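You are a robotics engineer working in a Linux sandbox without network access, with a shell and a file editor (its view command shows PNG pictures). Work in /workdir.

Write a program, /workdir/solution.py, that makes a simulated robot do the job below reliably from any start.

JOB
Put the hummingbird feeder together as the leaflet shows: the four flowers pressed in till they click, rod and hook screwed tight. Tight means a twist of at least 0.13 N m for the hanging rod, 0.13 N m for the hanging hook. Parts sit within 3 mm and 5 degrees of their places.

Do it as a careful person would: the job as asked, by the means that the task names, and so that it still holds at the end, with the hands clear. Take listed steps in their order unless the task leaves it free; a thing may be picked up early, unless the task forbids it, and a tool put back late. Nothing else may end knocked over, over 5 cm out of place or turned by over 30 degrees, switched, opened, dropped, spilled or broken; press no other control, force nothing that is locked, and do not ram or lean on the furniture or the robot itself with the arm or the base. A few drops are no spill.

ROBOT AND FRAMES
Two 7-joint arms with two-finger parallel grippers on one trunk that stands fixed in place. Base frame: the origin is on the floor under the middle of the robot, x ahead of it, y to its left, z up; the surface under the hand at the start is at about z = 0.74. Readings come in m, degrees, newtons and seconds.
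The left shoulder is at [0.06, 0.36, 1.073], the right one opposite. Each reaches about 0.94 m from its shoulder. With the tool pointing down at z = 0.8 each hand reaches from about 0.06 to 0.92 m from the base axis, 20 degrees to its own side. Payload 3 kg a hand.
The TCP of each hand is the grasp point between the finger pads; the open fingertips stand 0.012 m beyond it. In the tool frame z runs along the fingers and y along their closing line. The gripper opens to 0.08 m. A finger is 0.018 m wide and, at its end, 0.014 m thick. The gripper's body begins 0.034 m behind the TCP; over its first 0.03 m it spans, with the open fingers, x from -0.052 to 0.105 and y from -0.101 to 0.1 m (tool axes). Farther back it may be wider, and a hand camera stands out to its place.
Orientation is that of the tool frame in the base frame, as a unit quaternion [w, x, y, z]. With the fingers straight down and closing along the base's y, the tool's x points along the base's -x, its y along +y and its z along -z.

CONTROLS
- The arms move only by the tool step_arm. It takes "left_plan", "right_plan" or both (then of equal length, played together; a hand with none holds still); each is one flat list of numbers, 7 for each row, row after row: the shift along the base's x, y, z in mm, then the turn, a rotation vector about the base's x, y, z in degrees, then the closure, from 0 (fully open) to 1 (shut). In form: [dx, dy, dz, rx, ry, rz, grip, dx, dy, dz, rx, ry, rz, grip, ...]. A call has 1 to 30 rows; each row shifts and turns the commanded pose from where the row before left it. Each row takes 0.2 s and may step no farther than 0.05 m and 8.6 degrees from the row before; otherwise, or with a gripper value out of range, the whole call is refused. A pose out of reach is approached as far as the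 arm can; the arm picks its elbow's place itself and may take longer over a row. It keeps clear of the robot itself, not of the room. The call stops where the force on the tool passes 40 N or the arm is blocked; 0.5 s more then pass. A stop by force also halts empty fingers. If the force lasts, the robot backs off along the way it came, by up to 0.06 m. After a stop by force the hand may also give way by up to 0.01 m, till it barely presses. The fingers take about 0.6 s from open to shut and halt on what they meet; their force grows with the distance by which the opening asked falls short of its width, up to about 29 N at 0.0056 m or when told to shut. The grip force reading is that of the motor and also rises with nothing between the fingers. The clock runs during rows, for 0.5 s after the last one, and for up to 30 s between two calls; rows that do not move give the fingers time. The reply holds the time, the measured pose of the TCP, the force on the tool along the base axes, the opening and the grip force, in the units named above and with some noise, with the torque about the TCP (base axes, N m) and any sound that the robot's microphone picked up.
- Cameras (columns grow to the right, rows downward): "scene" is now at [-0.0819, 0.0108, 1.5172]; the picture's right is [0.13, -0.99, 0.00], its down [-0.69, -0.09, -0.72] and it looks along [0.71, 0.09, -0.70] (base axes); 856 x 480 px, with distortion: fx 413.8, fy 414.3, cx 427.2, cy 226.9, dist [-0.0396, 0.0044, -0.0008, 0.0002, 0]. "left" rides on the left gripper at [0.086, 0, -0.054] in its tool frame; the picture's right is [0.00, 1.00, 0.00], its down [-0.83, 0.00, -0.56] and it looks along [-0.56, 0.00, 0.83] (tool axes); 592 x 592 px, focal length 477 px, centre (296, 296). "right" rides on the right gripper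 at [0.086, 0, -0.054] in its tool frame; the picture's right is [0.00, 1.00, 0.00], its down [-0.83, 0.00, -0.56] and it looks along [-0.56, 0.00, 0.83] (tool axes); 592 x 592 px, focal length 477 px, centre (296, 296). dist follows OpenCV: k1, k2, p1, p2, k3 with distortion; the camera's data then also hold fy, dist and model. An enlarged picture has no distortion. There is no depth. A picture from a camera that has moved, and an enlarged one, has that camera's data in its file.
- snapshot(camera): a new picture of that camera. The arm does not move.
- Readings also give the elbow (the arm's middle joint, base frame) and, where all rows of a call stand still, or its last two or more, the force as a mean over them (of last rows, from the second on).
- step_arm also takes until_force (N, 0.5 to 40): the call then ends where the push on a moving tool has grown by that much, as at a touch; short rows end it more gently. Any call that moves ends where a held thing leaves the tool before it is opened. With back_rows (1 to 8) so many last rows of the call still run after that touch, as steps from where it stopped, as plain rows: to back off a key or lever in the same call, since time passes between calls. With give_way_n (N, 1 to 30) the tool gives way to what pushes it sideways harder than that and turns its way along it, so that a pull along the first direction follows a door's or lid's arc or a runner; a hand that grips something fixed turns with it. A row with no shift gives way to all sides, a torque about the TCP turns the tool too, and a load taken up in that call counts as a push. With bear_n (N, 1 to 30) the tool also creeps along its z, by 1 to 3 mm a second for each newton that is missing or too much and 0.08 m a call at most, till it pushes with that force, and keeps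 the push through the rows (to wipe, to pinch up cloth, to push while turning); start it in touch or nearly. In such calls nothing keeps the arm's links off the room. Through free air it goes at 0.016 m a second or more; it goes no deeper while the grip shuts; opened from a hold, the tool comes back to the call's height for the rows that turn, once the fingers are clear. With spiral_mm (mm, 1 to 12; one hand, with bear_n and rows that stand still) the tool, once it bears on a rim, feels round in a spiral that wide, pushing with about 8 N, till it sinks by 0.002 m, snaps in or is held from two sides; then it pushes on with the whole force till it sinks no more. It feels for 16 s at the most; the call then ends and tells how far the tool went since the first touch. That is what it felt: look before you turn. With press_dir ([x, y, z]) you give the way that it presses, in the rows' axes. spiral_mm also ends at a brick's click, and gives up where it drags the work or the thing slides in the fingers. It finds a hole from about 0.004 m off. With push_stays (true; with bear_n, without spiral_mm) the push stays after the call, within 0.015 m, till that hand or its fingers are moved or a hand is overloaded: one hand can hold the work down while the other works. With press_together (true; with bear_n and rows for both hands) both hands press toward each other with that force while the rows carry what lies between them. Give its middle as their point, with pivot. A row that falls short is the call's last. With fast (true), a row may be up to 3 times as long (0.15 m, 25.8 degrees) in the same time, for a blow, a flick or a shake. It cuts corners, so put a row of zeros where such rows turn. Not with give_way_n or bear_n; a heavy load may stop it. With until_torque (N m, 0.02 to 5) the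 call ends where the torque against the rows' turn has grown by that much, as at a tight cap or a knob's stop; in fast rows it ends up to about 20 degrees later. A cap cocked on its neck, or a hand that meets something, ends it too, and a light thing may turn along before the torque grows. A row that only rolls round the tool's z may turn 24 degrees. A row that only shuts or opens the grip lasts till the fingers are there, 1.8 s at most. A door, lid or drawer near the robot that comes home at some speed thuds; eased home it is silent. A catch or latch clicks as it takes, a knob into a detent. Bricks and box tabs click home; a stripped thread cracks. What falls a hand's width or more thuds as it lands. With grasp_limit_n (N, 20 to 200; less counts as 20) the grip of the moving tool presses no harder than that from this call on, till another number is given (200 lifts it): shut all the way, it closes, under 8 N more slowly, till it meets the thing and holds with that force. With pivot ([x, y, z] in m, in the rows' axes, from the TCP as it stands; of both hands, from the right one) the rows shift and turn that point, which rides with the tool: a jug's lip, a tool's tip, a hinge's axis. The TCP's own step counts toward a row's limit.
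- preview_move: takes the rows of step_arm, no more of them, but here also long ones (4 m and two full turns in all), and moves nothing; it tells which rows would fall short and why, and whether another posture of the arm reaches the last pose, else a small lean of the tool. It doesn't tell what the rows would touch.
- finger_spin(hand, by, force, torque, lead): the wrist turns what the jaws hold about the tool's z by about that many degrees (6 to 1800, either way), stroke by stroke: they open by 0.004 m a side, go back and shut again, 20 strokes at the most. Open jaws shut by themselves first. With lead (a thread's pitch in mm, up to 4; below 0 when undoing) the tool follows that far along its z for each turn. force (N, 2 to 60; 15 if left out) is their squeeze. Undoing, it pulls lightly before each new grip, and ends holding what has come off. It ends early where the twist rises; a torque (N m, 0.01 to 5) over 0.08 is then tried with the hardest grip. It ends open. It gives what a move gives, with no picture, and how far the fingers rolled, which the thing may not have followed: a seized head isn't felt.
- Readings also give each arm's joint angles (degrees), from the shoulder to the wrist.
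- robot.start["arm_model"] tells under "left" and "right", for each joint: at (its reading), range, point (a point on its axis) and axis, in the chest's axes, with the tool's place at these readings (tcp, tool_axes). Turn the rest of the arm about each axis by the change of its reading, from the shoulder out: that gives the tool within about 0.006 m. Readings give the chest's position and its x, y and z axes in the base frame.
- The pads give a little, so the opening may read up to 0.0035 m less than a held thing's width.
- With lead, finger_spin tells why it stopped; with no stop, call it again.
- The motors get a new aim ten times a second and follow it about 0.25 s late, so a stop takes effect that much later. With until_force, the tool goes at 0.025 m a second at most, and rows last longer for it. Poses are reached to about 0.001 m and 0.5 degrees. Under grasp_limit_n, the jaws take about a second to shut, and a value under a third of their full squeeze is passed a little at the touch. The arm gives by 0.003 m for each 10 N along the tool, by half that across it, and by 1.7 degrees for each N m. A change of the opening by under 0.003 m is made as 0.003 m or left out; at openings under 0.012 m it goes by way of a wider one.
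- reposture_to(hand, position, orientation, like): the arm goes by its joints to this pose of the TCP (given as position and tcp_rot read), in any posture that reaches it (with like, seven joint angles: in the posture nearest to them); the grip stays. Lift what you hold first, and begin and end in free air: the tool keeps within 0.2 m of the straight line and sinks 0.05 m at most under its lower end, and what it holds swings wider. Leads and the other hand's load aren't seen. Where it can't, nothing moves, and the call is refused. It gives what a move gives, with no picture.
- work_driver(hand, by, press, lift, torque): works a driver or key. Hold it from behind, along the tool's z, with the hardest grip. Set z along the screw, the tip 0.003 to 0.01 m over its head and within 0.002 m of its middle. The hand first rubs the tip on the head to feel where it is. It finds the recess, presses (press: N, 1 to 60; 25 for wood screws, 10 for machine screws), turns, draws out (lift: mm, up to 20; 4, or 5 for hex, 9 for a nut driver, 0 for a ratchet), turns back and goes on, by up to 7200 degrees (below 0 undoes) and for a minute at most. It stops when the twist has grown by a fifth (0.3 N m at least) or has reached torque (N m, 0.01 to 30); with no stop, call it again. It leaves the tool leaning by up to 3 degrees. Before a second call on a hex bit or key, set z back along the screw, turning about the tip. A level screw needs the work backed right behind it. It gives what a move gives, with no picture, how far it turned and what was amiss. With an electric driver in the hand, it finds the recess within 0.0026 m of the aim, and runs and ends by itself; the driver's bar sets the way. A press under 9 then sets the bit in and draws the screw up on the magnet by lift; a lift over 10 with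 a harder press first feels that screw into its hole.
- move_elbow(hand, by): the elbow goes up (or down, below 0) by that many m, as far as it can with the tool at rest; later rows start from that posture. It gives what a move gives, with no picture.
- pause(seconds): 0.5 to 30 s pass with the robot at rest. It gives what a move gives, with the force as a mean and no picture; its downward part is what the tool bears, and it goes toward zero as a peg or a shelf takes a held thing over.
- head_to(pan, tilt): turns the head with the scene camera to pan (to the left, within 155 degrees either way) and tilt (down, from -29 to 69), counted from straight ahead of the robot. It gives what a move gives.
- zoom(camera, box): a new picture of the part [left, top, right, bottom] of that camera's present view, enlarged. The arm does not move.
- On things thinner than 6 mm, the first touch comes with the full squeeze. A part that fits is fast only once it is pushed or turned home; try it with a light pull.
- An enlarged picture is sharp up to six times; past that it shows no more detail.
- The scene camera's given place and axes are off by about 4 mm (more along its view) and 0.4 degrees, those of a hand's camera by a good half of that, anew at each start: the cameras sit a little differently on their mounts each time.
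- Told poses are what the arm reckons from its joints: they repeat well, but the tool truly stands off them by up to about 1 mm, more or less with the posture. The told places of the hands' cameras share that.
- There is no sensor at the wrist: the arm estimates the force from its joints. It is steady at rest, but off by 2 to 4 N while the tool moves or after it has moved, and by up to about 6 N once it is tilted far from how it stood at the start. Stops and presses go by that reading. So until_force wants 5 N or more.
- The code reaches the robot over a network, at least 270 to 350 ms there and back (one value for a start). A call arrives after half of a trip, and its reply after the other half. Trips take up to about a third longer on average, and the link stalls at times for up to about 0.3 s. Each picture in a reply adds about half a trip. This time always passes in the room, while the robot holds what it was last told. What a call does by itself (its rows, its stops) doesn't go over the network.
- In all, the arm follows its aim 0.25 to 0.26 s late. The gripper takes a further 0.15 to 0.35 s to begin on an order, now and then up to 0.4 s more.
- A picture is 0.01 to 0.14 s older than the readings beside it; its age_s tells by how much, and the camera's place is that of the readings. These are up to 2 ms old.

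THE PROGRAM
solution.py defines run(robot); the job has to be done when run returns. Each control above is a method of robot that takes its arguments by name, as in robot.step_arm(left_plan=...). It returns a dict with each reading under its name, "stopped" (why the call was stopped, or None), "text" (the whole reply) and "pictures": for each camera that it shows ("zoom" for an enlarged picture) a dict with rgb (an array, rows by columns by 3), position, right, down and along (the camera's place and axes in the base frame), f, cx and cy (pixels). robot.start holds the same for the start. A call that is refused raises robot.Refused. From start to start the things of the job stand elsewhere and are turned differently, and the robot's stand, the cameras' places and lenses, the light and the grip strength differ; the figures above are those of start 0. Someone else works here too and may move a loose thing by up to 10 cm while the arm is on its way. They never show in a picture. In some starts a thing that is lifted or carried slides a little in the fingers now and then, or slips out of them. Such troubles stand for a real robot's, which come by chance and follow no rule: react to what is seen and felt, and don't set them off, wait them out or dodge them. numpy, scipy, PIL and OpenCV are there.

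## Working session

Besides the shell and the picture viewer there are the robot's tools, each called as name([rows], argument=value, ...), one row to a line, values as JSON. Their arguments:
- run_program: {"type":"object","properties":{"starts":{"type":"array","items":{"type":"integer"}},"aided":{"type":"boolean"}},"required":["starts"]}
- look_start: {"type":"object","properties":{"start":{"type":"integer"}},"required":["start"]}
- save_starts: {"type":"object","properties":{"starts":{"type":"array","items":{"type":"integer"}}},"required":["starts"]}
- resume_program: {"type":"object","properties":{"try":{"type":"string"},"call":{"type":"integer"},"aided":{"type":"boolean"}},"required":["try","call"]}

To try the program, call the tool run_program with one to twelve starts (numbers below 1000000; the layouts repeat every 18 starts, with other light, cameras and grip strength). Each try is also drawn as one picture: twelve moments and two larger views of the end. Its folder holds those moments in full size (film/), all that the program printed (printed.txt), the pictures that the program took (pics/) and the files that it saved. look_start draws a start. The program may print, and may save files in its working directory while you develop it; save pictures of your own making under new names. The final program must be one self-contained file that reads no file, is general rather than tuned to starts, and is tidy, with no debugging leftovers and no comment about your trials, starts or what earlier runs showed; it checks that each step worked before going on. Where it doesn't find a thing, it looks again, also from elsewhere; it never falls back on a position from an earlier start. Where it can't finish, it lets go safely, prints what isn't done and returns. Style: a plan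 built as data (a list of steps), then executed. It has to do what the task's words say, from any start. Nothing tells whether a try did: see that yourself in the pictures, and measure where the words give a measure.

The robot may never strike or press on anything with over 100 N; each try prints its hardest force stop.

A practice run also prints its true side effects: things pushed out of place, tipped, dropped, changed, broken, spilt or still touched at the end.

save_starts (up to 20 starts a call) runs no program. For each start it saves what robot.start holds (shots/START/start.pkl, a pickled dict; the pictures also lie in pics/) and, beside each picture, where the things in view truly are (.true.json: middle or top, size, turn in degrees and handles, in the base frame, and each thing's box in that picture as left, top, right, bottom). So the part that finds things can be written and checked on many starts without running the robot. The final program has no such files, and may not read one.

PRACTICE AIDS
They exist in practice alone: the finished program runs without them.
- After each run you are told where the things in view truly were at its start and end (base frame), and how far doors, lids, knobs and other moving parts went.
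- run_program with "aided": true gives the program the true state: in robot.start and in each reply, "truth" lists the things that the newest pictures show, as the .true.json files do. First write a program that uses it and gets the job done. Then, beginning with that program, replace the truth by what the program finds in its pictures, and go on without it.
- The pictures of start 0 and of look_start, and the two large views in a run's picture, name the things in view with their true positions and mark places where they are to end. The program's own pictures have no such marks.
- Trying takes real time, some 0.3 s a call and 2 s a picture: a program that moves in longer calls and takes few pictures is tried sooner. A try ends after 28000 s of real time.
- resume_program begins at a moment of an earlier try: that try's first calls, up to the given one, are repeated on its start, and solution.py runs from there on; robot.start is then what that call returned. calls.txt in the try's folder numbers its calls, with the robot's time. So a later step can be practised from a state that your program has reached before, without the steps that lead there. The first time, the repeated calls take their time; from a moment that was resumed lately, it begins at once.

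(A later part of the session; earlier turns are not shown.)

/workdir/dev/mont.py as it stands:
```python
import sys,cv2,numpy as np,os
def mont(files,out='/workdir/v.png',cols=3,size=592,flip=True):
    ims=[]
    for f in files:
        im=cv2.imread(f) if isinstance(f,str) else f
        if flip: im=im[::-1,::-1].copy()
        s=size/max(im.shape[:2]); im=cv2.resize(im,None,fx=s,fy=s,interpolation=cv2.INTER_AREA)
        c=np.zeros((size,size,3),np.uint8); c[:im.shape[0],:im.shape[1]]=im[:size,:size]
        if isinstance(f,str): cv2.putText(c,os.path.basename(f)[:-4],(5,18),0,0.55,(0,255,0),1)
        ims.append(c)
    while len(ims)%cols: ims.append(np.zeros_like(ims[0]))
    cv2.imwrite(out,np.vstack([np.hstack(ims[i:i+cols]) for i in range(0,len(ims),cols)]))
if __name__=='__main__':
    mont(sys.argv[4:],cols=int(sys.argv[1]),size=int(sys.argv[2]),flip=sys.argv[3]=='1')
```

run_program(starts=[36,43,40,41,42,44,45,47,56,67,69,71])

```text
start 36: the program ran to its end; ended at 996 s after 574 calls; force stops 0; side effects: none; picture: runs/044_start36/film.png
truly, at the start (base frame, m): nectar dish middle [0.768, 0.102, 0.772], turned -135.0 degrees; feeder cover middle [0.633, 0.36, 0.752], turned -82.0 degrees; ant moat middle [0.858, -0.124, 0.752], turned -72.0 degrees; feeder flower middle [0.641, -0.103, 0.751], turned -128.0 degrees; feeder flower middle [0.718, -0.304, 0.753], turned 149.0 degrees; feeder flower middle [0.639, -0.201, 0.751], turned -6.0 degrees; feeder flower middle [0.81, -0.309, 0.751], turned 44.0 degrees; hanging rod middle [0.767, -0.135, 0.812], turned -90.0 degrees; hanging hook middle [0.727, -0.056, 0.758], turned 161.0 degrees; feeder parts board middle [0.735, -0.135, 0.753], turned -90.0 degrees
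truly, at the end (base frame, m): feeder cover middle [0.569, 0.14, 0.78], turned -75.0 degrees; ant moat middle [0.569, 0.14, 0.898], turned 3.0 degrees; feeder flower middle [0.519, 0.127, 0.781], turned -130.0 degrees; feeder flower middle [0.619, 0.154, 0.781], turned -164.0 degrees; feeder flower middle [0.556, 0.19, 0.781], turned 59.0 degrees; feeder flower middle [0.582, 0.09, 0.781], turned -16.0 degrees; hanging rod middle [0.569, 0.14, 0.856], turned -107.0 degrees; hanging hook middle [0.569, 0.14, 0.941], turned -56.0 degrees
[  31   36.4] set the dish out: the dish is not where it should be

start 43: the program ran to its end; ended at 923 s after 501 calls; force stops 0; side effects: none; picture: runs/044_start43/film.png
truly, at the start (base frame, m): nectar dish middle [0.778, 0.176, 0.772], turned -106.0 degrees; feeder cover middle [0.647, 0.431, 0.752], turned 160.0 degrees; ant moat middle [0.861, -0.125, 0.752], turned -158.0 degrees; feeder flower middle [0.763, 0.042, 0.751], turned -81.0 degrees; feeder flower middle [0.64, -0.04, 0.751], turned -123.0 degrees; feeder flower middle [0.835, -0.194, 0.751], turned -91.0 degrees; feeder flower middle [0.732, -0.21, 0.751], turned 61.0 degrees; hanging rod middle [0.767, -0.085, 0.812], turned -90.0 degrees; hanging hook middle [0.64, -0.173, 0.754], turned 114.0 degrees; feeder parts board middle [0.735, -0.085, 0.753], turned -90.0 degrees; hummingbird feeder leaflet middle [1.059, 0.096, 0.873], turned -84.0 degrees
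truly, at the end (base frame, m): nectar dish middle [0.576, 0.189, 0.772], turned 178.0 degrees; feeder cover middle [0.576, 0.189, 0.78], turned -79.0 degrees; ant moat middle [0.576, 0.188, 0.898], turned 68.0 degrees; feeder flower middle [0.586, 0.138, 0.781], turned -35.0 degrees; feeder flower middle [0.525, 0.179, 0.781], turned -32.0 degrees; feeder flower middle [0.627, 0.199, 0.781], turned 57.0 degrees; feeder flower middle [0.567, 0.24, 0.781], turned -104.0 degrees; hanging rod middle [0.576, 0.189, 0.856], turned -116.0 degrees; hanging hook middle [0.576, 0.189, 0.941], turned 84.0 degrees

start 40: the program ran to its end; ended at 452 s after 305 calls; force stops 0; side effects: none; picture: runs/044_start40/film.png
truly, at the start (base frame, m): nectar dish middle [0.76, 0.075, 0.772], turned 5.0 degrees; feeder cover middle [0.664, 0.35, 0.752], turned -50.0 degrees; ant moat middle [0.858, -0.061, 0.752], turned -67.0 degrees; feeder flower middle [0.642, -0.017, 0.751], turned 129.0 degrees; feeder flower middle [0.727, -0.061, 0.759], turned -154.0 degrees; feeder flower middle [0.637, -0.108, 0.751], turned 112.0 degrees; feeder flower middle [0.672, -0.186, 0.759], turned -118.0 degrees; hanging rod middle [0.767, -0.135, 0.812], turned -90.0 degrees; hanging hook middle [0.776, -0.23, 0.759], turned -78.0 degrees; feeder parts board middle [0.735, -0.135, 0.753], turned -90.0 degrees
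truly, at the end (base frame, m): nectar dish middle [0.604, 0.069, 0.772], turned -127.0 degrees; feeder cover middle [0.604, 0.07, 0.78], turned -121.0 degrees; ant moat middle [0.858, -0.061, 0.752], turned -67.0 degrees; feeder flower middle [0.642, -0.017, 0.751], turned 129.0 degrees; feeder flower middle [0.56, 0.096, 0.781], turned 177.0 degrees; feeder flower middle [0.649, 0.043, 0.781], turned 74.0 degrees; feeder flower middle [0.578, 0.025, 0.781], turned 133.0 degrees; hanging rod middle [0.767, -0.135, 0.812], turned -90.0 degrees; hanging hook middle [0.775, -0.229, 0.758], turned -78.0 degrees
[ 159  260.2] press in flower 4: no flower is in sight and within reach
[ 181  284.4] press in flower 4: no flower is in sight and within reach
[ 209  320.1] press in flower 4: no flower is in sight and within reach
[ 229  345.7] press in flower 4: no flower is in sight and within reach
[ 253  380.5] press in flower 4: no flower is in sight and within reach
[ 273  401.0] press in flower 4: no flower is in sight and within reach
[ 303  440.9] press in flower 4: no flower is in sight and within reach
[ 303  440.9] Not done: press in flower 4; make sure that every flower has clicked; screw the rod on; slip the ant moat onto the rod; screw the hook on

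start 41: the program ran to its end; ended at 999 s after 546 calls; force stops 0; side effects: none; picture: runs/044_start41/film.png
truly, at the start (base frame, m): nectar dish middle [0.776, 0.177, 0.772], turned 31.0 degrees; feeder cover middle [0.616, 0.441, 0.752], turned 23.0 degrees; ant moat middle [0.848, -0.019, 0.752], turned -139.0 degrees; feeder flower middle [0.714, -0.214, 0.751], turned 79.0 degrees; feeder flower middle [0.787, -0.248, 0.751], turned 44.0 degrees; feeder flower middle [0.724, -0.158, 0.759], turned -109.0 degrees; feeder flower middle [0.64, -0.043, 0.751], turned 50.0 degrees; hanging rod middle [0.767, -0.085, 0.812], turned -90.0 degrees; hanging hook middle [0.767, -0.127, 0.756], turned -147.0 degrees
truly, at the end (base frame, m): feeder cover middle [0.577, 0.207, 0.78], turned -37.0 degrees; ant moat middle [0.576, 0.208, 0.898], turned -79.0 degrees; feeder flower middle [0.545, 0.165, 0.781], turned 84.0 degrees; feeder flower middle [0.535, 0.238, 0.781], turned -67.0 degrees; feeder flower middle [0.608, 0.249, 0.781], turned -14.0 degrees; feeder flower middle [0.618, 0.176, 0.781], turned 173.0 degrees; hanging rod middle [0.577, 0.207, 0.856], turned 62.0 degrees; hanging hook middle [0.577, 0.207, 0.941], turned -91.0 degrees

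start 42: the program ran to its end; ended at 792 s after 520 calls; force stops 0; side effects: none; picture: runs/044_start42/film.png
truly, at the start (base frame, m): nectar dish middle [0.774, 0.117, 0.772], turned 2.0 degrees; feeder cover middle [0.672, 0.372, 0.752], turned 92.0 degrees; ant moat middle [0.767, -0.073, 0.76], turned -90.0 degrees; feeder flower middle [0.671, -0.141, 0.759], turned -175.0 degrees; feeder flower middle [0.793, 0.022, 0.751], turned 173.0 degrees; feeder flower middle [0.816, -0.303, 0.753], turned 139.0 degrees; feeder flower middle [0.649, -0.016, 0.751], turned 65.0 degrees; hanging rod middle [0.767, -0.135, 0.812], turned -90.0 degrees; hanging hook middle [0.736, -0.211, 0.756], turned -30.0 degrees; feeder parts board middle [0.735, -0.135, 0.753], turned -90.0 degrees
truly, at the end (base frame, m): nectar dish middle [0.57, 0.158, 0.772], turned -150.0 degrees; feeder cover middle [0.57, 0.159, 0.78], turned 30.0 degrees; ant moat middle [0.767, -0.073, 0.76], turned -90.0 degrees; feeder flower middle [0.595, 0.114, 0.781], turned -45.0 degrees; feeder flower middle [0.793, 0.022, 0.751], turned 173.0 degrees; feeder flower middle [0.816, -0.303, 0.753], turned 139.0 degrees; feeder flower middle [0.649, -0.015, 0.751], turned 67.0 degrees; hanging rod middle [0.767, -0.135, 0.812], turned -90.0 degrees; hanging hook middle [0.736, -0.211, 0.756], turned -30.0 degrees
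[  55   83.3] put the cover on the dish: the cover slipped out of the left hand
[  94  154.7] press in flower 1: the right hand shut to 14.3 mm on the flower
[ 162  264.2] press in flower 2: the flower is not where it should be
[ 203  334.7] press in flower 2: the right hand shut to 14.3 mm on the flower
[ 251  407.7] press in flower 2: the left hand shut to 14.3 mm on the flower
[ 288  472.2] press in flower 2: the right hand shut to 14.3 mm on the flower
[ 379  593.0] press in flower 2: the right hand shut to 14.3 mm on the flower
[ 454  696.0] press in flower 2: the right hand shut to 14.3 mm on the flower
[ 516  781.8] press in flower 2: the left hand shut to 14.3 mm on the flower
[ 518  785.1] Not done: press in flower 2; press in flower 3; press in flower 4; make sure that every flower has clicked; screw the rod on; slip the ant moat onto the rod; screw the hook on

start 44: the program ran to its end; ended at 1132 s after 645 calls; force stops 1, the hardest at 40 N; side effects: none; picture: runs/044_start44/film.png
truly, at the start (base frame, m): nectar dish middle [0.759, 0.155, 0.772], turned -72.0 degrees; feeder cover middle [0.725, 0.36, 0.752], turned -90.0 degrees; ant moat middle [0.767, -0.023, 0.76], turned -90.0 degrees; feeder flower middle [0.582, -0.015, 0.753], turned 120.0 degrees; feeder flower middle [0.758, -0.174, 0.759], turned -117.0 degrees; feeder flower middle [0.635, -0.121, 0.751], turned 44.0 degrees; feeder flower middle [0.722, 0.001, 0.759], turned -12.0 degrees; hanging rod middle [0.767, -0.085, 0.812], turned -90.0 degrees; hanging hook middle [0.832, -0.13, 0.748], turned -176.0 degrees; feeder parts board middle [0.735, -0.085, 0.753], turned -90.0 degrees
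truly, at the end (base frame, m): feeder cover middle [0.57, 0.2, 0.78], turned -140.0 degrees; ant moat middle [0.57, 0.2, 0.899], turned 53.0 degrees; feeder flower middle [0.61, 0.233, 0.781], turned 24.0 degrees; feeder flower middle [0.53, 0.167, 0.781], turned -110.0 degrees; feeder flower middle [0.603, 0.16, 0.781], turned 145.0 degrees; feeder flower middle [0.536, 0.24, 0.781], turned 130.0 degrees; hanging rod middle [0.57, 0.2, 0.857], turned 104.0 degrees; hanging hook middle [0.57, 0.2, 0.941], turned -56.0 degrees
[  38   53.1] set the dish out: the dish slipped out of the left hand
[ 231  403.2] screw the rod on: the rod slipped out of the right hand

start 45: the program ran to its end; ended at 1186 s after 693 calls; force stops 0; side effects: none; picture: runs/044_start45/film.png
truly, at the start (base frame, m): nectar dish middle [0.813, 0.115, 0.772], turned -20.0 degrees; feeder cover middle [0.672, 0.374, 0.752], turned 79.0 degrees; ant moat middle [0.856, -0.13, 0.752], turned -7.0 degrees; feeder flower middle [0.673, -0.26, 0.751], turned 156.0 degrees; feeder flower middle [0.605, -0.132, 0.751], turned 52.0 degrees; feeder flower middle [0.786, -0.21, 0.759], turned -17.0 degrees; feeder flower middle [0.638, -0.035, 0.751], turned -38.0 degrees; hanging rod middle [0.767, -0.135, 0.812], turned -90.0 degrees; hanging hook middle [0.807, -0.263, 0.748], turned 78.0 degrees; feeder parts board middle [0.735, -0.135, 0.753], turned -90.0 degrees
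truly, at the end (base frame, m): feeder cover middle [0.57, 0.156, 0.78], turned 94.0 degrees; ant moat middle [0.569, 0.156, 0.898], turned 108.0 degrees; feeder flower middle [0.621, 0.16, 0.781], turned -162.0 degrees; feeder flower middle [0.573, 0.104, 0.781], turned 169.0 degrees; feeder flower middle [0.518, 0.153, 0.781], turned 50.0 degrees; feeder flower middle [0.566, 0.208, 0.781], turned 79.0 degrees; hanging rod middle [0.569, 0.156, 0.856], turned -98.0 degrees; hanging hook middle [0.569, 0.156, 0.941], turned -48.0 degrees
[  53   77.7] put the cover on the dish: the cover slipped out of the left hand
[ 170  278.4] press in flower 3: the flower slipped out of the right hand
[ 288  483.9] screw the rod on: the rod slipped out of the right hand
[ 515  870.2] screw the hook on: the hook slipped out of the left hand

start 47: the program ran to its end; ended at 906 s after 521 calls; force stops 0; side effects: none; picture: runs/044_start47/film.png
truly, at the start (base frame, m): nectar dish middle [0.766, 0.155, 0.772], turned -93.0 degrees; feeder cover middle [0.64, 0.352, 0.752], turned -87.0 degrees; ant moat middle [0.85, -0.014, 0.752], turned -136.0 degrees; feeder flower middle [0.667, -0.11, 0.759], turned 178.0 degrees; feeder flower middle [0.637, -0.163, 0.751], turned -38.0 degrees; feeder flower middle [0.863, -0.144, 0.751], turned 176.0 degrees; feeder flower middle [0.703, -0.234, 0.751], turned -105.0 degrees; hanging rod middle [0.767, -0.085, 0.812], turned -90.0 degrees; hanging hook middle [0.824, -0.2, 0.754], turned -121.0 degrees; feeder parts board middle [0.735, -0.085, 0.753], turned -90.0 degrees
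truly, at the end (base frame, m): feeder cover middle [0.576, 0.158, 0.78], turned -172.0 degrees; ant moat middle [0.575, 0.157, 0.898], turned -123.0 degrees; feeder flower middle [0.583, 0.106, 0.781], turned -111.0 degrees; feeder flower middle [0.524, 0.15, 0.781], turned -7.0 degrees; feeder flower middle [0.568, 0.209, 0.781], turned 173.0 degrees; feeder flower middle [0.627, 0.165, 0.781], turned -7.0 degrees; hanging rod middle [0.576, 0.158, 0.856], turned -55.0 degrees; hanging hook middle [0.576, 0.158, 0.941], turned -122.0 degrees

start 56: the program ran to its end; ended at 916 s after 519 calls; force stops 0; side effects: none; picture: runs/044_start56/film.png
truly, at the start (base frame, m): nectar dish middle [0.807, 0.232, 0.772], turned 80.0 degrees; feeder cover middle [0.793, 0.449, 0.752], turned 78.0 degrees; ant moat middle [0.872, 0.087, 0.752], turned 145.0 degrees; feeder flower middle [0.801, -0.114, 0.751], turned 43.0 degrees; feeder flower middle [0.64, 0.077, 0.751], turned -128.0 degrees; feeder flower middle [0.638, -0.008, 0.751], turned -108.0 degrees; feeder flower middle [0.67, -0.069, 0.76], turned 83.0 degrees; hanging rod middle [0.767, 0.015, 0.812], turned -90.0 degrees; hanging hook middle [0.732, 0.025, 0.756], turned 149.0 degrees; feeder parts board middle [0.735, 0.015, 0.753], turned -90.0 degrees
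truly, at the end (base frame, m): feeder cover middle [0.575, 0.176, 0.78], turned 96.0 degrees; ant moat middle [0.576, 0.177, 0.898], turned 129.0 degrees; feeder flower middle [0.57, 0.228, 0.781], turned -29.0 degrees; feeder flower middle [0.524, 0.171, 0.781], turned -11.0 degrees; feeder flower middle [0.627, 0.181, 0.781], turned 37.0 degrees; feeder flower middle [0.58, 0.124, 0.781], turned 35.0 degrees; hanging rod middle [0.576, 0.176, 0.856], turned -164.0 degrees; hanging hook middle [0.576, 0.176, 0.941], turned -134.0 degrees

start 67: the program ran to its end; ended at 953 s after 546 calls; force stops 0; side effects: none; picture: runs/044_start67/film.png
truly, at the start (base frame, m): nectar dish middle [0.745, 0.145, 0.772], turned -90.0 degrees; feeder cover middle [0.688, 0.354, 0.752], turned 7.0 degrees; ant moat middle [0.773, -0.024, 0.76], turned -92.0 degrees; feeder flower middle [0.693, 0.072, 0.751], turned -147.0 degrees; feeder flower middle [0.831, -0.215, 0.751], turned -51.0 degrees; feeder flower middle [0.64, -0.091, 0.751], turned 13.0 degrees; feeder flower middle [0.661, -0.149, 0.765], turned -106.0 degrees; hanging rod middle [0.771, -0.085, 0.812], turned -92.0 degrees; hanging hook middle [0.78, 0.036, 0.754], turned 31.0 degrees; feeder parts board middle [0.739, -0.084, 0.753], turned -92.0 degrees
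truly, at the end (base frame, m): nectar dish middle [0.56, 0.199, 0.772], turned -116.0 degrees; feeder cover middle [0.56, 0.198, 0.78], turned 33.0 degrees; ant moat middle [0.56, 0.199, 0.898], turned 123.0 degrees; feeder flower middle [0.532, 0.242, 0.781], turned 64.0 degrees; feeder flower middle [0.516, 0.17, 0.781], turned -12.0 degrees; feeder flower middle [0.604, 0.226, 0.781], turned 33.0 degrees; feeder flower middle [0.588, 0.155, 0.781], turned 19.0 degrees; hanging rod middle [0.56, 0.199, 0.856], turned 58.0 degrees; hanging hook middle [0.56, 0.199, 0.941], turned -53.0 degrees
[  53   78.6] put the cover on the dish: the cover slipped out of the left hand

start 69: the program ran to its end; ended at 869 s after 498 calls; force stops 0; side effects: none; picture: runs/044_start69/film.png
truly, at the start (base frame, m): nectar dish middle [0.816, 0.179, 0.772], turned -90.0 degrees; feeder cover middle [0.674, 0.412, 0.752], turned -98.0 degrees; ant moat middle [0.767, -0.023, 0.76], turned -90.0 degrees; feeder flower middle [0.696, -0.059, 0.762], turned -65.0 degrees; feeder flower middle [0.831, -0.176, 0.751], turned 164.0 degrees; feeder flower middle [0.636, -0.146, 0.751], turned -30.0 degrees; feeder flower middle [0.717, -0.243, 0.751], turned -79.0 degrees; hanging rod middle [0.767, -0.085, 0.812], turned -90.0 degrees; hanging hook middle [0.767, -0.153, 0.778], turned -90.0 degrees; feeder parts board middle [0.735, -0.085, 0.753], turned -90.0 degrees
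truly, at the end (base frame, m): nectar dish middle [0.567, 0.202, 0.772], turned -103.0 degrees; feeder cover middle [0.567, 0.202, 0.78], turned 105.0 degrees; ant moat middle [0.567, 0.202, 0.898], turned 126.0 degrees; feeder flower middle [0.553, 0.252, 0.781], turned -165.0 degrees; feeder flower middle [0.617, 0.216, 0.781], turned -15.0 degrees; feeder flower middle [0.517, 0.188, 0.781], turned -15.0 degrees; feeder flower middle [0.581, 0.152, 0.781], turned 58.0 degrees; hanging rod middle [0.567, 0.202, 0.856], turned -36.0 degrees; hanging hook middle [0.567, 0.202, 0.941], turned 124.0 degrees

start 71: the program ran to its end; ended at 904 s after 517 calls; force stops 0; side effects: none; picture: runs/044_start71/film.png
truly, at the start (base frame, m): nectar dish middle [0.806, 0.071, 0.772], turned -167.0 degrees; feeder cover middle [0.674, 0.361, 0.752], turned -20.0 degrees; ant moat middle [0.767, -0.123, 0.76], turned -90.0 degrees; feeder flower middle [0.771, -0.233, 0.759], turned 132.0 degrees; feeder flower middle [0.634, -0.153, 0.751], turned 80.0 degrees; feeder flower middle [0.662, -0.266, 0.76], turned -164.0 degrees; feeder flower middle [0.721, -0.06, 0.751], turned 169.0 degrees; hanging rod middle [0.767, -0.185, 0.812], turned -90.0 degrees; hanging hook middle [0.741, -0.314, 0.748], turned 87.0 degrees; feeder parts board middle [0.735, -0.185, 0.753], turned -90.0 degrees
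truly, at the end (base frame, m): feeder cover middle [0.582, 0.094, 0.78], turned -66.0 degrees; ant moat middle [0.583, 0.094, 0.898], turned -7.0 degrees; feeder flower middle [0.561, 0.141, 0.781], turned -35.0 degrees; feeder flower middle [0.63, 0.115, 0.781], turned 96.0 degrees; feeder flower middle [0.535, 0.072, 0.781], turned -6.0 degrees; feeder flower middle [0.604, 0.046, 0.781], turned -170.0 degrees; hanging rod middle [0.582, 0.094, 0.857], turned -116.0 degrees; hanging hook middle [0.582, 0.094, 0.941], turned -62.0 degrees
```

```bash
cd /workdir; for s in 36 43 40 41 42 44 45 47 56 67 69 71; do echo -n "$s snaps $(grep -c snap runs/044_start$s/log.txt); "; done; echo; grep -v "travel\|sight " runs/044_start40/log.txt | cut -c1-200 | grep -v "compare\|lookout\|park" | head -120
```

```text
36 snaps 4; 43 snaps 4; 40 snaps 3; 41 snaps 4; 42 snaps 1; 44 snaps 4; 45 snaps 4; 47 snaps 4; 56 snaps 4; 67 snaps 4; 69 snaps 4; 71 snaps 4; 
[   2    0.0] ===== 0 set the dish out
[   2    0.0] survey 
[   8    6.9]  overlook  -> (array([0.73, 0.28]), [True, True])
[   8    6.9]  find_feeder  -> (False, [])
[   8    6.9]  add dish -> [760.2, 75.5, 740.0] t0.0 h-2
[   8    6.9]  add cover -> [664.4, 350.3, 740.0] t0.0 h39
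[  12   16.0]  overlook  -> (array([ 0.73, -0.1 ]), [True, True])
[  12   16.0]  find_feeder  -> (False, [])
[  12   16.0]  add board -> [733.4, -134.9, 740.0] t0.0 h-90
[  14   16.0]  add rod -> [766.8, -135.3, 748.0] t0.1 h14
[  16   16.0]  add flower -> [636.9, -108.3, 740.0] t0.7 h22
[  18   16.0]  add flower -> [679.7, -184.8, 750.4] t42.9 h-151
[  20   16.0]  add flower -> [648.5, -21.0, 742.3] t41.3 h169
[  22   16.0]  add flower -> [720.3, -58.2, 750.3] t41.6 h-8
[  24   16.0]  add hook -> [805.7, -224.5, 758.9] t90.1 h-78
[  26   16.0]  add moat -> [858.2, -61.3, 740.1] t0.2 h0
[  26   16.0] pickup  -> left mount hold0 cost 1.8 [760.2, 75.5, 740.0] t0.0 h-2
[  33   42.7] take dish -> 13.0
[  38   54.6]   ~ step_arm left {'until_force': 6} stopped in row 3 (left hand): force F [0.5, -1.0, 1.8] at [561.1, 140.3, 787.7]
[  41   57.6] ## Done: set the dish out
[  41   57.6] ===== 1 put the cover on the dish
[  41   57.6]  pickup  -> left mount hold0 cost 1.3 [664.4, 350.3, 740.0] t0.0 h39
[  50   73.7]  take cover -> 29.4
[  58   85.5]  regain_feeder left
[  63   94.5]   overlook  -> (array([0.6  , 0.142]), [True, True])
[  63   94.5]   find_feeder cover -> (True, '[602.5, 67.2, 740.0] t0.0 h0')
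[  73  114.3] insert  -> load [604.0, 68.2, 767.5] t0.4 h-30 seat [603.0, 68.6, 768.0] t0.0 h-30
[  73  114.3] leave left cover
[  76  117.5] ## Done: put the cover on the dish
[  76  117.5] ===== 2 press in flower 1
[  76  117.5]  pickup  -> right mount hold0 cost 1.4 [636.9, -108.3, 740.0] t0.7 h22
[  86  138.4]  take flower -> 14.5
[  99  159.5] insert  -> load [647.4, 42.8, 769.5] t0.1 h-14 seat [648.0, 42.8, 769.9] t0.0 h-14
[ 100  161.7]   ~ step_arm right {'until_force': 18} heard: snap | stopped in row 7 (right hand): force F [2.0, -0.8, 0.0] at [648.7, 43.0, 796.3]
[ 102  164.7] ## Done: press in flower 1
[ 102  164.7] ===== 3 press in flower 2
[ 102  164.7]  pickup  -> right mount hold0 cost 1.8 [720.3, -58.2, 750.3] t41.6 h-8
[ 108  174.6]  take flower -> 14.5
[ 124  198.1]    ~ step_arm right {'until_force': 6} stopped in row 1 (right hand): force F [1.0, -1.0, -1.1] at [556.9, 98.3, 808.9]
[ 125  199.4]    ~ step_arm right {'until_force': 6} stopped in row 1 (right hand): force F [0.9, -1.3, -0.3] at [556.8, 98.2, 808.9]
[ 131  207.3]    ~ step_arm right {'until_force': 6} stopped in row 3 (right hand): force F [0.0, 0.1, 1.8] at [556.7, 98.0, 800.3]
[ 131  207.3] insert  -> load [558.9, 96.0, 770.3] t0.3 h-32 seat [559.1, 96.2, 769.9] t0.0 h-32
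[ 132  209.0]   ~ step_arm right {'until_force': 18} heard: snap | stopped in row 5 (right hand): force F [-0.2, 0.0, 1.2] at [556.4, 98.0, 799.0]
[ 134  211.9] ## Done: press in flower 2
[ 134  211.9] ===== 4 press in flower 3
[ 134  211.9]  pickup  -> left mount hold0 cost 2.1 [679.7, -184.8, 750.4] t42.9 h-151
[ 143  232.3]  take flower -> 14.5
[ 156  255.1]    ~ step_arm left {'until_force': 6} stopped in row 3 (left hand): force F [-0.1, -1.5, 1.6] at [577.6, 22.4, 800.3]
[ 156  255.1] insert  -> load [577.3, 24.3, 769.9] t0.3 h104 seat [577.5, 24.7, 769.9] t0.0 h104
[ 157  257.1]   ~ step_arm left {'until_force': 18} heard: snap | stopped in row 6 (left hand): force F [0.1, -1.6, 1.8] at [577.9, 22.1, 799.1]
[ 159  260.2] ## Done: press in flower 3
[ 159  260.2] ===== 5 press in flower 4
[ 159  260.2]  pickup  -> None
[ 159  260.2] recover 
[ 159  260.2] survey 
[ 165  270.3]  overlook  -> (array([0.604 , 0.0694]), [True, True])
[ 165  270.3]  find_feeder  -> (True, '[577.7, 24.1, 769.9] t0.0 h104')
[ 167  270.3]  add board -> [734.3, -134.3, 740.0] t0.0 h-90
[ 171  270.3]  add flower -> [648.9, -22.2, 742.3] t41.4 h169
[ 173  270.3]  add moat -> [859.2, -62.2, 740.1] t0.3 h124
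[ 177  284.4]  overlook  -> (array([ 0.73, -0.1 ]), [True, True])
[ 177  284.4]  find_feeder  -> (True, '[576.8, 24.1, 769.9] t0.0 h104')
[ 179  284.4]  add rod -> [766.8, -135.6, 748.0] t0.2 h1
[ 181  284.4]  add hook -> [804.9, -223.6, 759.6] t93.2 h-78
[ 181  284.4]  pickup  -> None
[ 181  284.4] recover 
[ 181  284.4] survey 
[ 185  295.1]  overlook  -> (array([0.6033, 0.0689]), [True, True])
[ 185  295.1]  find_feeder  -> (True, '[577.9, 24.6, 769.9] t0.0 h104')
[ 187  295.1]  add board -> [734.3, -134.1, 740.0] t0.0 h-90
[ 191  295.1]  add flower -> [649.4, -21.9, 742.3] t41.5 h96
[ 193  295.1]  add moat -> [860.0, -61.9, 740.1] t0.2 h4
[ 197  308.0]  overlook  -> (array([0.62, 0.08]), [True, True])
[ 197  308.0]  find_feeder  -> (True, '[577.6, 24.4, 769.9] t0.0 h104')
[ 205  320.1]  overlook  -> (array([ 0.68, -0.22]), [True, True])
[ 205  320.1]  find_feeder  -> (False, '[577.6, 24.4, 769.9] t0.0 h104')
[ 207  320.1]  add rod -> [767.1, -135.4, 748.0] t0.1 h-16
[ 209  320.1]  add hook -> [804.6, -223.2, 759.7] t93.5 h-78
[ 209  320.1]  pickup  -> None
[ 209  320.1] recover 
[ 209  320.1] survey 
[ 213  331.1]  overlook  -> (array([0.6041, 0.0692]), [True, True])
[ 213  331.1]  find_feeder  -> (True, '[577.8, 24.3, 769.9] t0.0 h104')
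[ 215  331.1]  add board -> [733.9, -134.3, 740.0] t0.0 h-90
[ 219  331.1]  add flower -> [634.5, -13.1, 761.6] t138.1 h169
[ 221  331.1]  add moat -> [858.7, -62.2, 740.1] t0.3 h-123
[ 225  345.7]  overlook  -> (array([ 0.68, -0.22]), [True, True])
[ 225  345.7]  find_feeder  -> (False, '[577.8, 24.3, 769.9] t0.0 h104')
[ 227  345.7]  add rod -> [767.5, -135.7, 748.0] t0.1 h-16
[ 229  345.7]  add hook -> [804.8, -223.6, 759.7] t93.5 h-78
[ 229  345.7]  pickup  -> None
[ 229  345.7] recover 
[ 229  345.7] survey 
[ 233  357.0]  overlook  -> (array([0.6043, 0.0691]), [True, True])
[ 233  357.0]  find_feeder  -> (True, '[578.2, 24.1, 769.9] t0.0 h104')
[ 235  357.0]  add board -> [734.3, -135.4, 740.0] t0.0 h-90
[ 239  357.0]  add flower -> [636.9, -12.5, 760.5] t128.3 h87
[ 241  357.0]  add moat -> [862.0, -63.4, 740.1] t0.2 h-117
[ 245  371.4]  overlook  -> (array([0.74, 0.1 ]), [True, True])
[ 245  371.4]  find_feeder  -> (True, '[577.4, 23.4, 769.9] t0.0 h103')
[ 247  371.4]  add rod -> [768.7, -140.8, 748.1] t0.4 h1
[ 251  380.5]  overlook  -> (array([ 0.64, -0.08]), [True, True])
[ 251  380.5]  find_feeder  -> (True, '[576.8, 24.0, 769.9] t0.0 h103')
[ 253  380.5]  add hook -> [804.7, -224.1, 759.6] t93.4 h-78
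[ 253  380.5]  pickup  -> None
[ 253  380.5] recover 
[ 253  380.5] survey 
[ 257  388.3]  overlook  -> (array([0.6037, 0.0686]), [True, True])
[ 257  388.3]  find_feeder  -> (True, '[576.9, 24.6, 769.9] t0.0 h104')
[ 259  388.3]  add board -> [733.9, -133.6, 740.0] t0.0 h-89
[ 263  388.3]  add flower -> [634.3, -12.6, 761.6] t138.4 h96
[ 265  388.3]  add moat -> [858.3, -60.5, 740.1] t0.3 h-2
[ 269  401.0]  overlook  -> (array([ 0.64, -0.08]), [True, True])
[ 269  401.0]  find_feeder  -> (True, '[577.2, 23.8, 769.9] t0.0 h103')
[ 271  401.0]  add rod -> [768.1, -137.2, 748.0] t0.1 h-0
[ 273  401.0]  add hook -> [806.1, -225.4, 759.7] t93.6 h-78
[ 273  401.0]  pickup  -> None
[ 273  401.0] recover 
[ 273  401.0] survey 
[ 277  410.1]  overlook  -> (array([0.6041, 0.0683]), [True, True])
```

View /workdir/runs/044_start40/film.png

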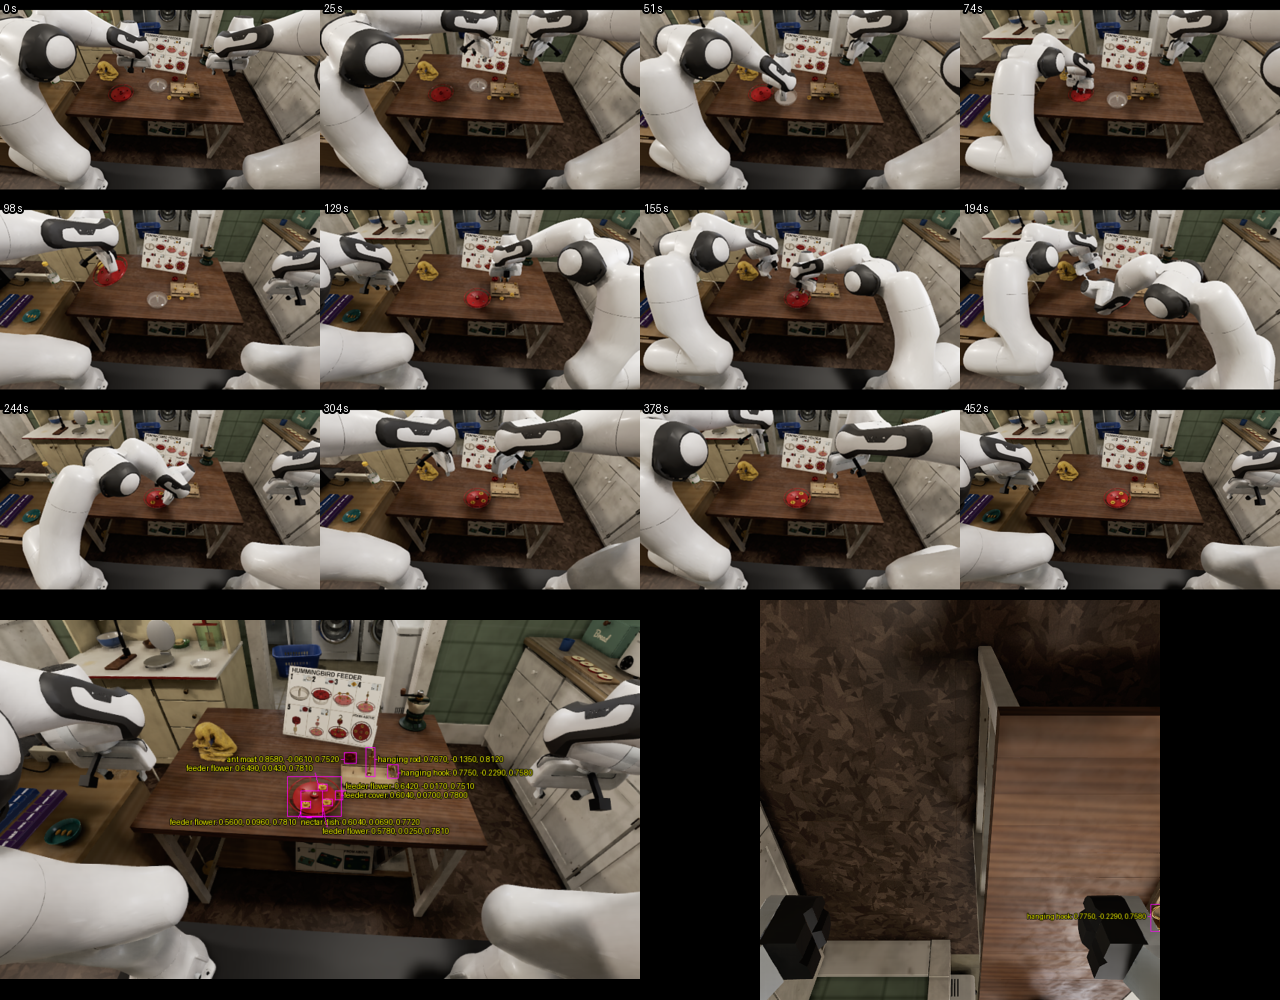

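```bash
cd /workdir; grep -v "travel" runs/044_start42/log.txt | cut -c1-200 | grep -v "compare\|lookout\|park\|overlook\|find_feeder" | sed -n '1,14p;38,120p'; ls runs/044_start42 | head -50 | tr '\n' ' '
```

```text
[   2    0.0] ===== 0 set the dish out
[   2    0.0] survey 
[   8    7.0]  add dish -> [772.8, 118.6, 740.0] t0.0 h-0
[   8    7.0]  add cover -> [669.9, 373.1, 740.0] t0.0 h1
[  12   15.7]  add board -> [733.6, -132.0, 740.0] t0.0 h-90
[  14   15.7]  add rod -> [767.4, -132.9, 748.0] t0.3 h2
[  16   15.7]  add flower -> [792.3, 24.5, 763.3] t177.3 h-157
[  18   15.7]  add flower -> [656.4, -14.7, 742.3] t41.1 h147
[  20   15.7]  add flower -> [663.6, -139.2, 750.3] t39.6 h-32
[  22   15.7]  add flower -> [827.0, -304.3, 761.0] t126.2 h-17
[  24   15.7]  add hook -> [753.1, -183.5, 760.9] t98.8 h-29
[  26   15.7]  add moat -> [767.4, -70.6, 748.2] t0.4 h54
[  26   15.7] pickup  -> left mount hold0 cost 1.8 [772.8, 118.6, 740.0] t0.0 h-0
[  29   34.5] sight left dish v1s5 1.00 moved(tool) [1.6, -1.7, 1.2] 0.1deg [773.5, 116.4, 738.8] t0.1 h-0
[  86  117.4] ===== 2 press in flower 1
[  86  117.4]   meeting left flower -> cost 2.0
[  86  117.4]   meeting right flower -> cost 1.9
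[  86  117.4]   meeting left flower -> cost 2.0
[  86  117.4]   meeting right flower -> cost 2.8
[  86  117.4]   meeting left flower -> cost 2.1
[  86  117.4]   meeting right flower -> cost 1.9
[  86  117.4]   meeting left flower -> cost 3.5
[  86  117.4]   meeting left flower -> cost 3.5
[  86  117.4]   meeting right flower -> cost 3.0
[  86  117.4]   meeting right flower -> cost 1.7
[  86  117.4]   meeting left flower -> cost 3.5
[  86  117.4]   meeting right flower -> cost 1.7
[  86  117.4]   meeting right flower -> cost 3.5
[  86  117.4]   meeting right flower -> cost 3.0
[  86  117.4]   meeting right flower -> cost 3.1
[  86  117.4]  pickup  -> right pass hold1 cost 5.4 [639.8, -10.2, 762.0] t140.9 h147
[  90  147.5]  sight right flower v1s5 0.99 moved(tool) [-0.7, -1.8, 0.1] 3.2deg [639.6, -12.4, 761.5] t138.6 h147
[  94  154.7] ## press in flower 1: the right hand shut to 14.3 mm on the flower
[  94  154.7] recover 
[  96  158.3] survey 
[ 111  164.3]  add flower -> [789.4, 24.7, 763.4] t176.4 h-36
[ 113  164.3]  add flower -> [639.3, -9.7, 761.9] t140.3 h147
[ 117  164.3]  add moat -> [765.5, -70.2, 746.7] t0.8 h16
[ 129  186.0]  add board -> [732.3, -132.0, 740.0] t0.0 h-90
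[ 131  186.0]  add rod -> [765.5, -132.4, 748.0] t0.2 h3
[ 133  186.0]  add flower -> [662.0, -138.9, 750.2] t40.0 h42
[ 135  186.0]  add flower -> [824.6, -303.1, 760.3] t124.3 h-52
[ 137  186.0]  add hook -> [751.2, -183.0, 760.6] t98.3 h-30
[ 137  186.0]  pickup  -> right mount hold0 cost 5.8 [662.0, -138.9, 750.2] t40.0 h42
[ 140  207.8]  sight right flower v1s5 0.87 moved(tool) [-1.3, -1.9, 0.2] 0.3deg [663.3, -140.6, 749.6] t39.9 h42
[ 144  215.2]  take flower -> 14.3
[ 146  217.9]  sight right flower v1s1 0.88 moved(tool) [-1.1, -0.3, 1.0] 6.5deg [664.7, -141.1, 797.7] t33.4 h39
[ 156  239.4] insert  -> load [595.2, 113.6, 770.0] t0.3 h165 seat [594.9, 113.5, 769.8] t0.0 h165
[ 157  241.9]   ~ step_arm right {'until_force': 18} heard: snap | stopped in row 9 (right hand): force F [0.8, -0.4, 0.9] at [597.9, 112.1, 798.4]
[ 159  245.1] ## Done: press in flower 1
[ 159  245.1] ===== 3 press in flower 2
[ 159  245.1]   meeting left flower -> cost 2.0
[ 159  245.1]   meeting right flower -> cost 1.9
[ 159  245.1]   meeting left flower -> cost 2.0
[ 159  245.1]   meeting right flower -> cost 2.8
[ 159  245.1]   meeting left flower -> cost 2.1
[ 159  245.1]   meeting right flower -> cost 1.9
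[ 159  245.1]   meeting left flower -> cost 3.5
[ 159  245.1]   meeting right flower -> cost 3.0
[ 159  245.1]   meeting left flower -> cost 3.5
[ 159  245.1]   meeting left flower -> cost 3.5
[ 159  245.1]   meeting right flower -> cost 1.7
[ 159  245.1]   meeting right flower -> cost 3.5
[ 159  245.1]   meeting right flower -> cost 1.7
[ 159  245.1]   meeting right flower -> cost 3.1
[ 159  245.1]   meeting right flower -> cost 3.5
[ 159  245.1]  pickup  -> right pass hold1 cost 5.5 [639.3, -9.7, 761.9] t140.3 h147
[ 162  264.2]  sight right flower v1s5 0.29 moved(tool) [1.2, 0.3, 4.4] 4.5deg [640.5, -9.6, 757.8] t144.5 h148
[ 162  264.2] ## press in flower 2: the flower is not where it should be
[ 162  264.2] recover 
[ 162  264.2] survey 
[ 175  274.4]  add flower -> [639.7, -10.0, 762.0] t140.9 h147
[ 177  274.4]  add flower -> [790.6, 24.6, 763.4] t176.2 h143
[ 179  274.4]  add moat -> [766.8, -70.8, 745.4] t0.7 h92
[ 189  292.7]  add board -> [732.8, -132.1, 740.0] t0.0 h-90
[ 191  292.7]  add rod -> [766.3, -132.4, 748.0] t0.2 h1
[ 193  292.7]  add flower -> [825.4, -303.2, 760.3] t124.9 h-52
[ 195  292.7]  add hook -> [751.9, -183.0, 760.6] t98.3 h-29
[ 195  292.7]   meeting left flower -> cost 1.9
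[ 195  292.7]   meeting right flower -> cost 1.9
[ 195  292.7]   meeting left flower -> cost 1.9
[ 195  292.7]   meeting left flower -> cost 2.1
[ 195  292.7]   meeting right flower -> cost 2.1
[ 195  292.7]   meeting right flower -> cost 1.9
[ 195  292.7]   meeting left flower -> cost 3.5
[ 195  292.7]   meeting left flower -> cost 3.5
[ 195  292.7]   meeting right flower -> cost 3.0
[ 195  292.7]   meeting right flower -> cost 1.7
[ 195  292.7]   meeting left flower -> cost 3.5
[ 195  292.7]   meeting right flower -> cost 1.7
[ 195  292.7]   meeting right flower -> cost 3.5
[ 195  292.7]   meeting right flower -> cost 3.0
[ 195  292.7]   meeting right flower -> cost 3.1
[ 195  292.7]  pickup  -> right pass hold1 cost 5.4 [639.7, -10.0, 762.0] t140.9 h147
[ 199  327.2]  sight right flower v1s5 1.00 moved(tool) [-0.8, -2.0, 0.4] 3.1deg [639.4, -12.5, 761.2] t138.7 h147
[ 203  334.7] ## press in flower 2: the right hand shut to 14.3 mm on the flower
[ 203  334.7] recover 
calls.txt d0029_sight.pkl d0041_sight.pkl d0046_sight.pkl d0052_sight.pkl d0090_sight.pkl d0140_sight.pkl d0146_sight.pkl d0153_compare.pkl d0162_sight.pkl d0199_sight.pkl d0247_sight.pkl d0284_sight.pkl d0375_sight.pkl d0450_sight.pkl d0512_sight.pkl film film.png log.txt pics printed.txt solution.py state0.pkl state1.pkl state2.pkl state3.pkl v0029_sight_dish.jpg v0041_sight_dish.jpg v0046_sight_cover.jpg v0052_sight_cover.jpg v0090_sight_flower.jpg v0140_sight_flower.jpg v0146_sight_flower.jpg v0153_compare_flower.jpg v0162_sight_flower.jpg v0199_sight_flower.jpg v0247_sight_flower.jpg v0284_sight_flower.jpg v0375_sight_flower.jpg v0450_sight_flower.jpg v0512_sight_flower.jpg 
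```

```bash
cd /workdir; python3 -c "
import cv2,numpy as np
r='runs/044_start42/'
ims=[cv2.imread(r+n) for n in ['v0090_sight_flower.jpg','v0162_sight_flower.jpg']]
cv2.imwrite('/tmp/a.png',np.hstack(ims))"; ls runs/044_start42/pics | sed -n 1,80p | tr '\n' ' '; cat dev/dv.py; sed -n 54,84p runs/044_start42/calls.txt | cut -c1-100
```

```text
000_left.json 000_left.png 000_right.json 000_right.png 000_scene.json 000_scene.png 001_left.json 001_left.png 002_right.json 002_right.png 006_left.json 006_left.png 007_right.json 007_right.png 008_left.json 008_left.png 009_right.json 009_right.png 013_left.json 013_left.png 014_right.json 014_right.png 015_zoom.json 015_zoom.png 016_zoom.json 016_zoom.png 017_zoom.json 017_zoom.png 019_zoom.json 019_zoom.png 020_zoom.json 020_zoom.png 021_zoom.json 021_zoom.png 022_zoom.json 022_zoom.png 023_zoom.json 023_zoom.png 024_zoom.json 024_zoom.png 026_zoom.json 026_zoom.png 027_zoom.json 027_zoom.png 028_zoom.json 028_zoom.png 029_zoom.json 029_zoom.png 030_zoom.json 030_zoom.png 034_zoom.json 034_zoom.png 050_zoom.json 050_zoom.png 056_zoom.json 056_zoom.png 064_zoom.json 064_zoom.png 076_left.json 076_left.png 077_right.json 077_right.png 078_zoom.json 078_zoom.png 079_zoom.json 079_zoom.png 081_zoom.json 081_zoom.png 082_zoom.json 082_zoom.png 083_zoom.json 083_zoom.png 084_zoom.json 084_zoom.png 085_zoom.json 085_zoom.png 087_zoom.json 087_zoom.png 091_left.json 091_left.png import sys,pickle,glob,os
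sys.path.insert(0,'/workdir/dev')
for f in sorted(glob.glob('/workdir/dev/p[1-8]_*.py')): exec(compile(open(f).read(),f,'exec'))
from mont import mont
np.set_printoptions(precision=4,suppress=True,linewidth=160)
def load(f): return pickle.load(open(f,'rb'))
def draw(view,items,crop=None):
    im=(255*(np.clip(view.rgb[:,:,::-1],0,255)/255.)**0.8).astype(np.uint8).copy()
    for shape,T in items:
        for pts,n,ft in edges(shape,T,view):
            for u in view.project(pts): cv2.circle(im,tuple(np.round(u*16).astype(int)),12,(255,255,0),-1,cv2.LINE_AA,4)
    return im
def V(d,b=1.): return View(d['pic'],d['camera'],d['screens'],b)
def bal(d):
    im=cv2.blur(d['pic']['rgb'][:400].astype(np.float32),(5,5))+1; return TABLE_HUE/np.median((im/im[...,1:2]).reshape(-1,3),0)
def survey_data(s): return load(glob.glob(f'/workdir/runs/02[345]_start{s}/survey.pkl')[0])
def scatter(sets,xr,yr,size=560,step=.2,xs=None):
    im=np.full((size,size,3),255,np.uint8); f=lambda x,y:(((np.asarray(x)-xr[0])/(xr[1]-xr[0])*size).astype(int),(size-(np.asarray(y)-yr[0])/(yr[1]-yr[0])*size).astype(int))
    for x in np.arange(xr[0],xr[1],xs or step): u=int(f(x,0)[0]); cv2.line(im,(u,0),(u,size),(220,220,220)); cv2.putText(im,f'{x:.1f}',(u,size-4),0,.35,(0,0,0))
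    for y in np.arange(yr[0],yr[1],step): v=int(f(0,y)[1]); cv2.line(im,(0,v),(size,v),(220,220,220)); cv2.putText(im,f'{y:.1f}',(0,v),0,.35,(0,0,0))
    for x,y,c in sets:
        u,v=f(x,y); k=(u>=0)&(u<size)&(v>=0)&(v<size); im[v[k],u[k]]=c
    return im
SHAPES={s.name:s for s in (FLOWER,ROD,HOOK,MOAT,COVER,DISH,BOARD)}
def undump(f):
    d=load(f); out=[]
    for vs in d['views']:
        o=[]
        for w in vs:
            v=View.__new__(View); v.__dict__.update(w); v.rgb=cv2.imdecode(w['rgb'],1).astype(np.float32)/.8; v.features={}; o.append(v)
        out.append(o)
    d['views']=out; return d
def mm(v): return np.round(np.asarray(v)/MM,1).tolist()
def desc(T): return f"{mm(place(T))} t{angle(axis(T),UP):.1f} h{heading(axes(T)@X):.0f}"
class Rb: pass
class Un(pickle.Unpickler):
    def persistent_load(s,p): return SHAPES[p[1]] if p[0]=='shape' else HOLDS[SHAPES[p[1]]][p[2]] if p[0]=='hold' else s.link if p[0]=='link' else globals()[p[1]]
def state(run,k):
    r=Rb(); r.start=load(f"/workdir/shots/{int(run.split('start')[1])%18}/start.pkl"); link=Link(r); u=Un(open(f'/workdir/runs/{run}/state{k}.pkl','rb')); u.link=link
    B=Builder.__new__(Builder); B.link=link; B.scene,B.hands,link.state['arm_model'],n=u.load(); B.planner=Planner(B.scene,B.hands); B.other=B.planner.other
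    return B
def put(hand,T,q=None):
    if q is None: q=hand.arm.postures(T)[0][0]
    x,y,z,w=Rot.from_matrix(axes(T)).as_quat(); hand.link.state.update({hand.name+'_position':place(T),hand.name+'_tcp_rot':[w,x,y,z],hand.name+'_joint angles':q})
54 81.2 s reposture_to
55 83.3 s step_arm
56 84.7 s step_arm
57 86.4 s step_arm
58 88.4 s step_arm
59 91.1 s reposture_to
60 93.7 s reposture_to
61 94.0 s snapshot
62 94.5 s snapshot
63 98.2 s zoom
64 98.7 s zoom
65 100.0 s zoom
66 100.5 s zoom
67 101.8 s zoom
68 102.3 s zoom
69 104.1 s zoom
70 104.7 s zoom
71 107.0 s reposture_to
72 110.3 s reposture_to
73 110.7 s snapshot
74 111.2 s snapshot
75 114.7 s reposture_to
76 117.4 s reposture_to
77 117.8 s snapshot
78 118.3 s snapshot
79 119.5 s zoom
80 120.1 s zoom
81 121.2 s zoom
82 121.8 s zoom
83 123.0 s zoom
84 123.5 s zoom
```

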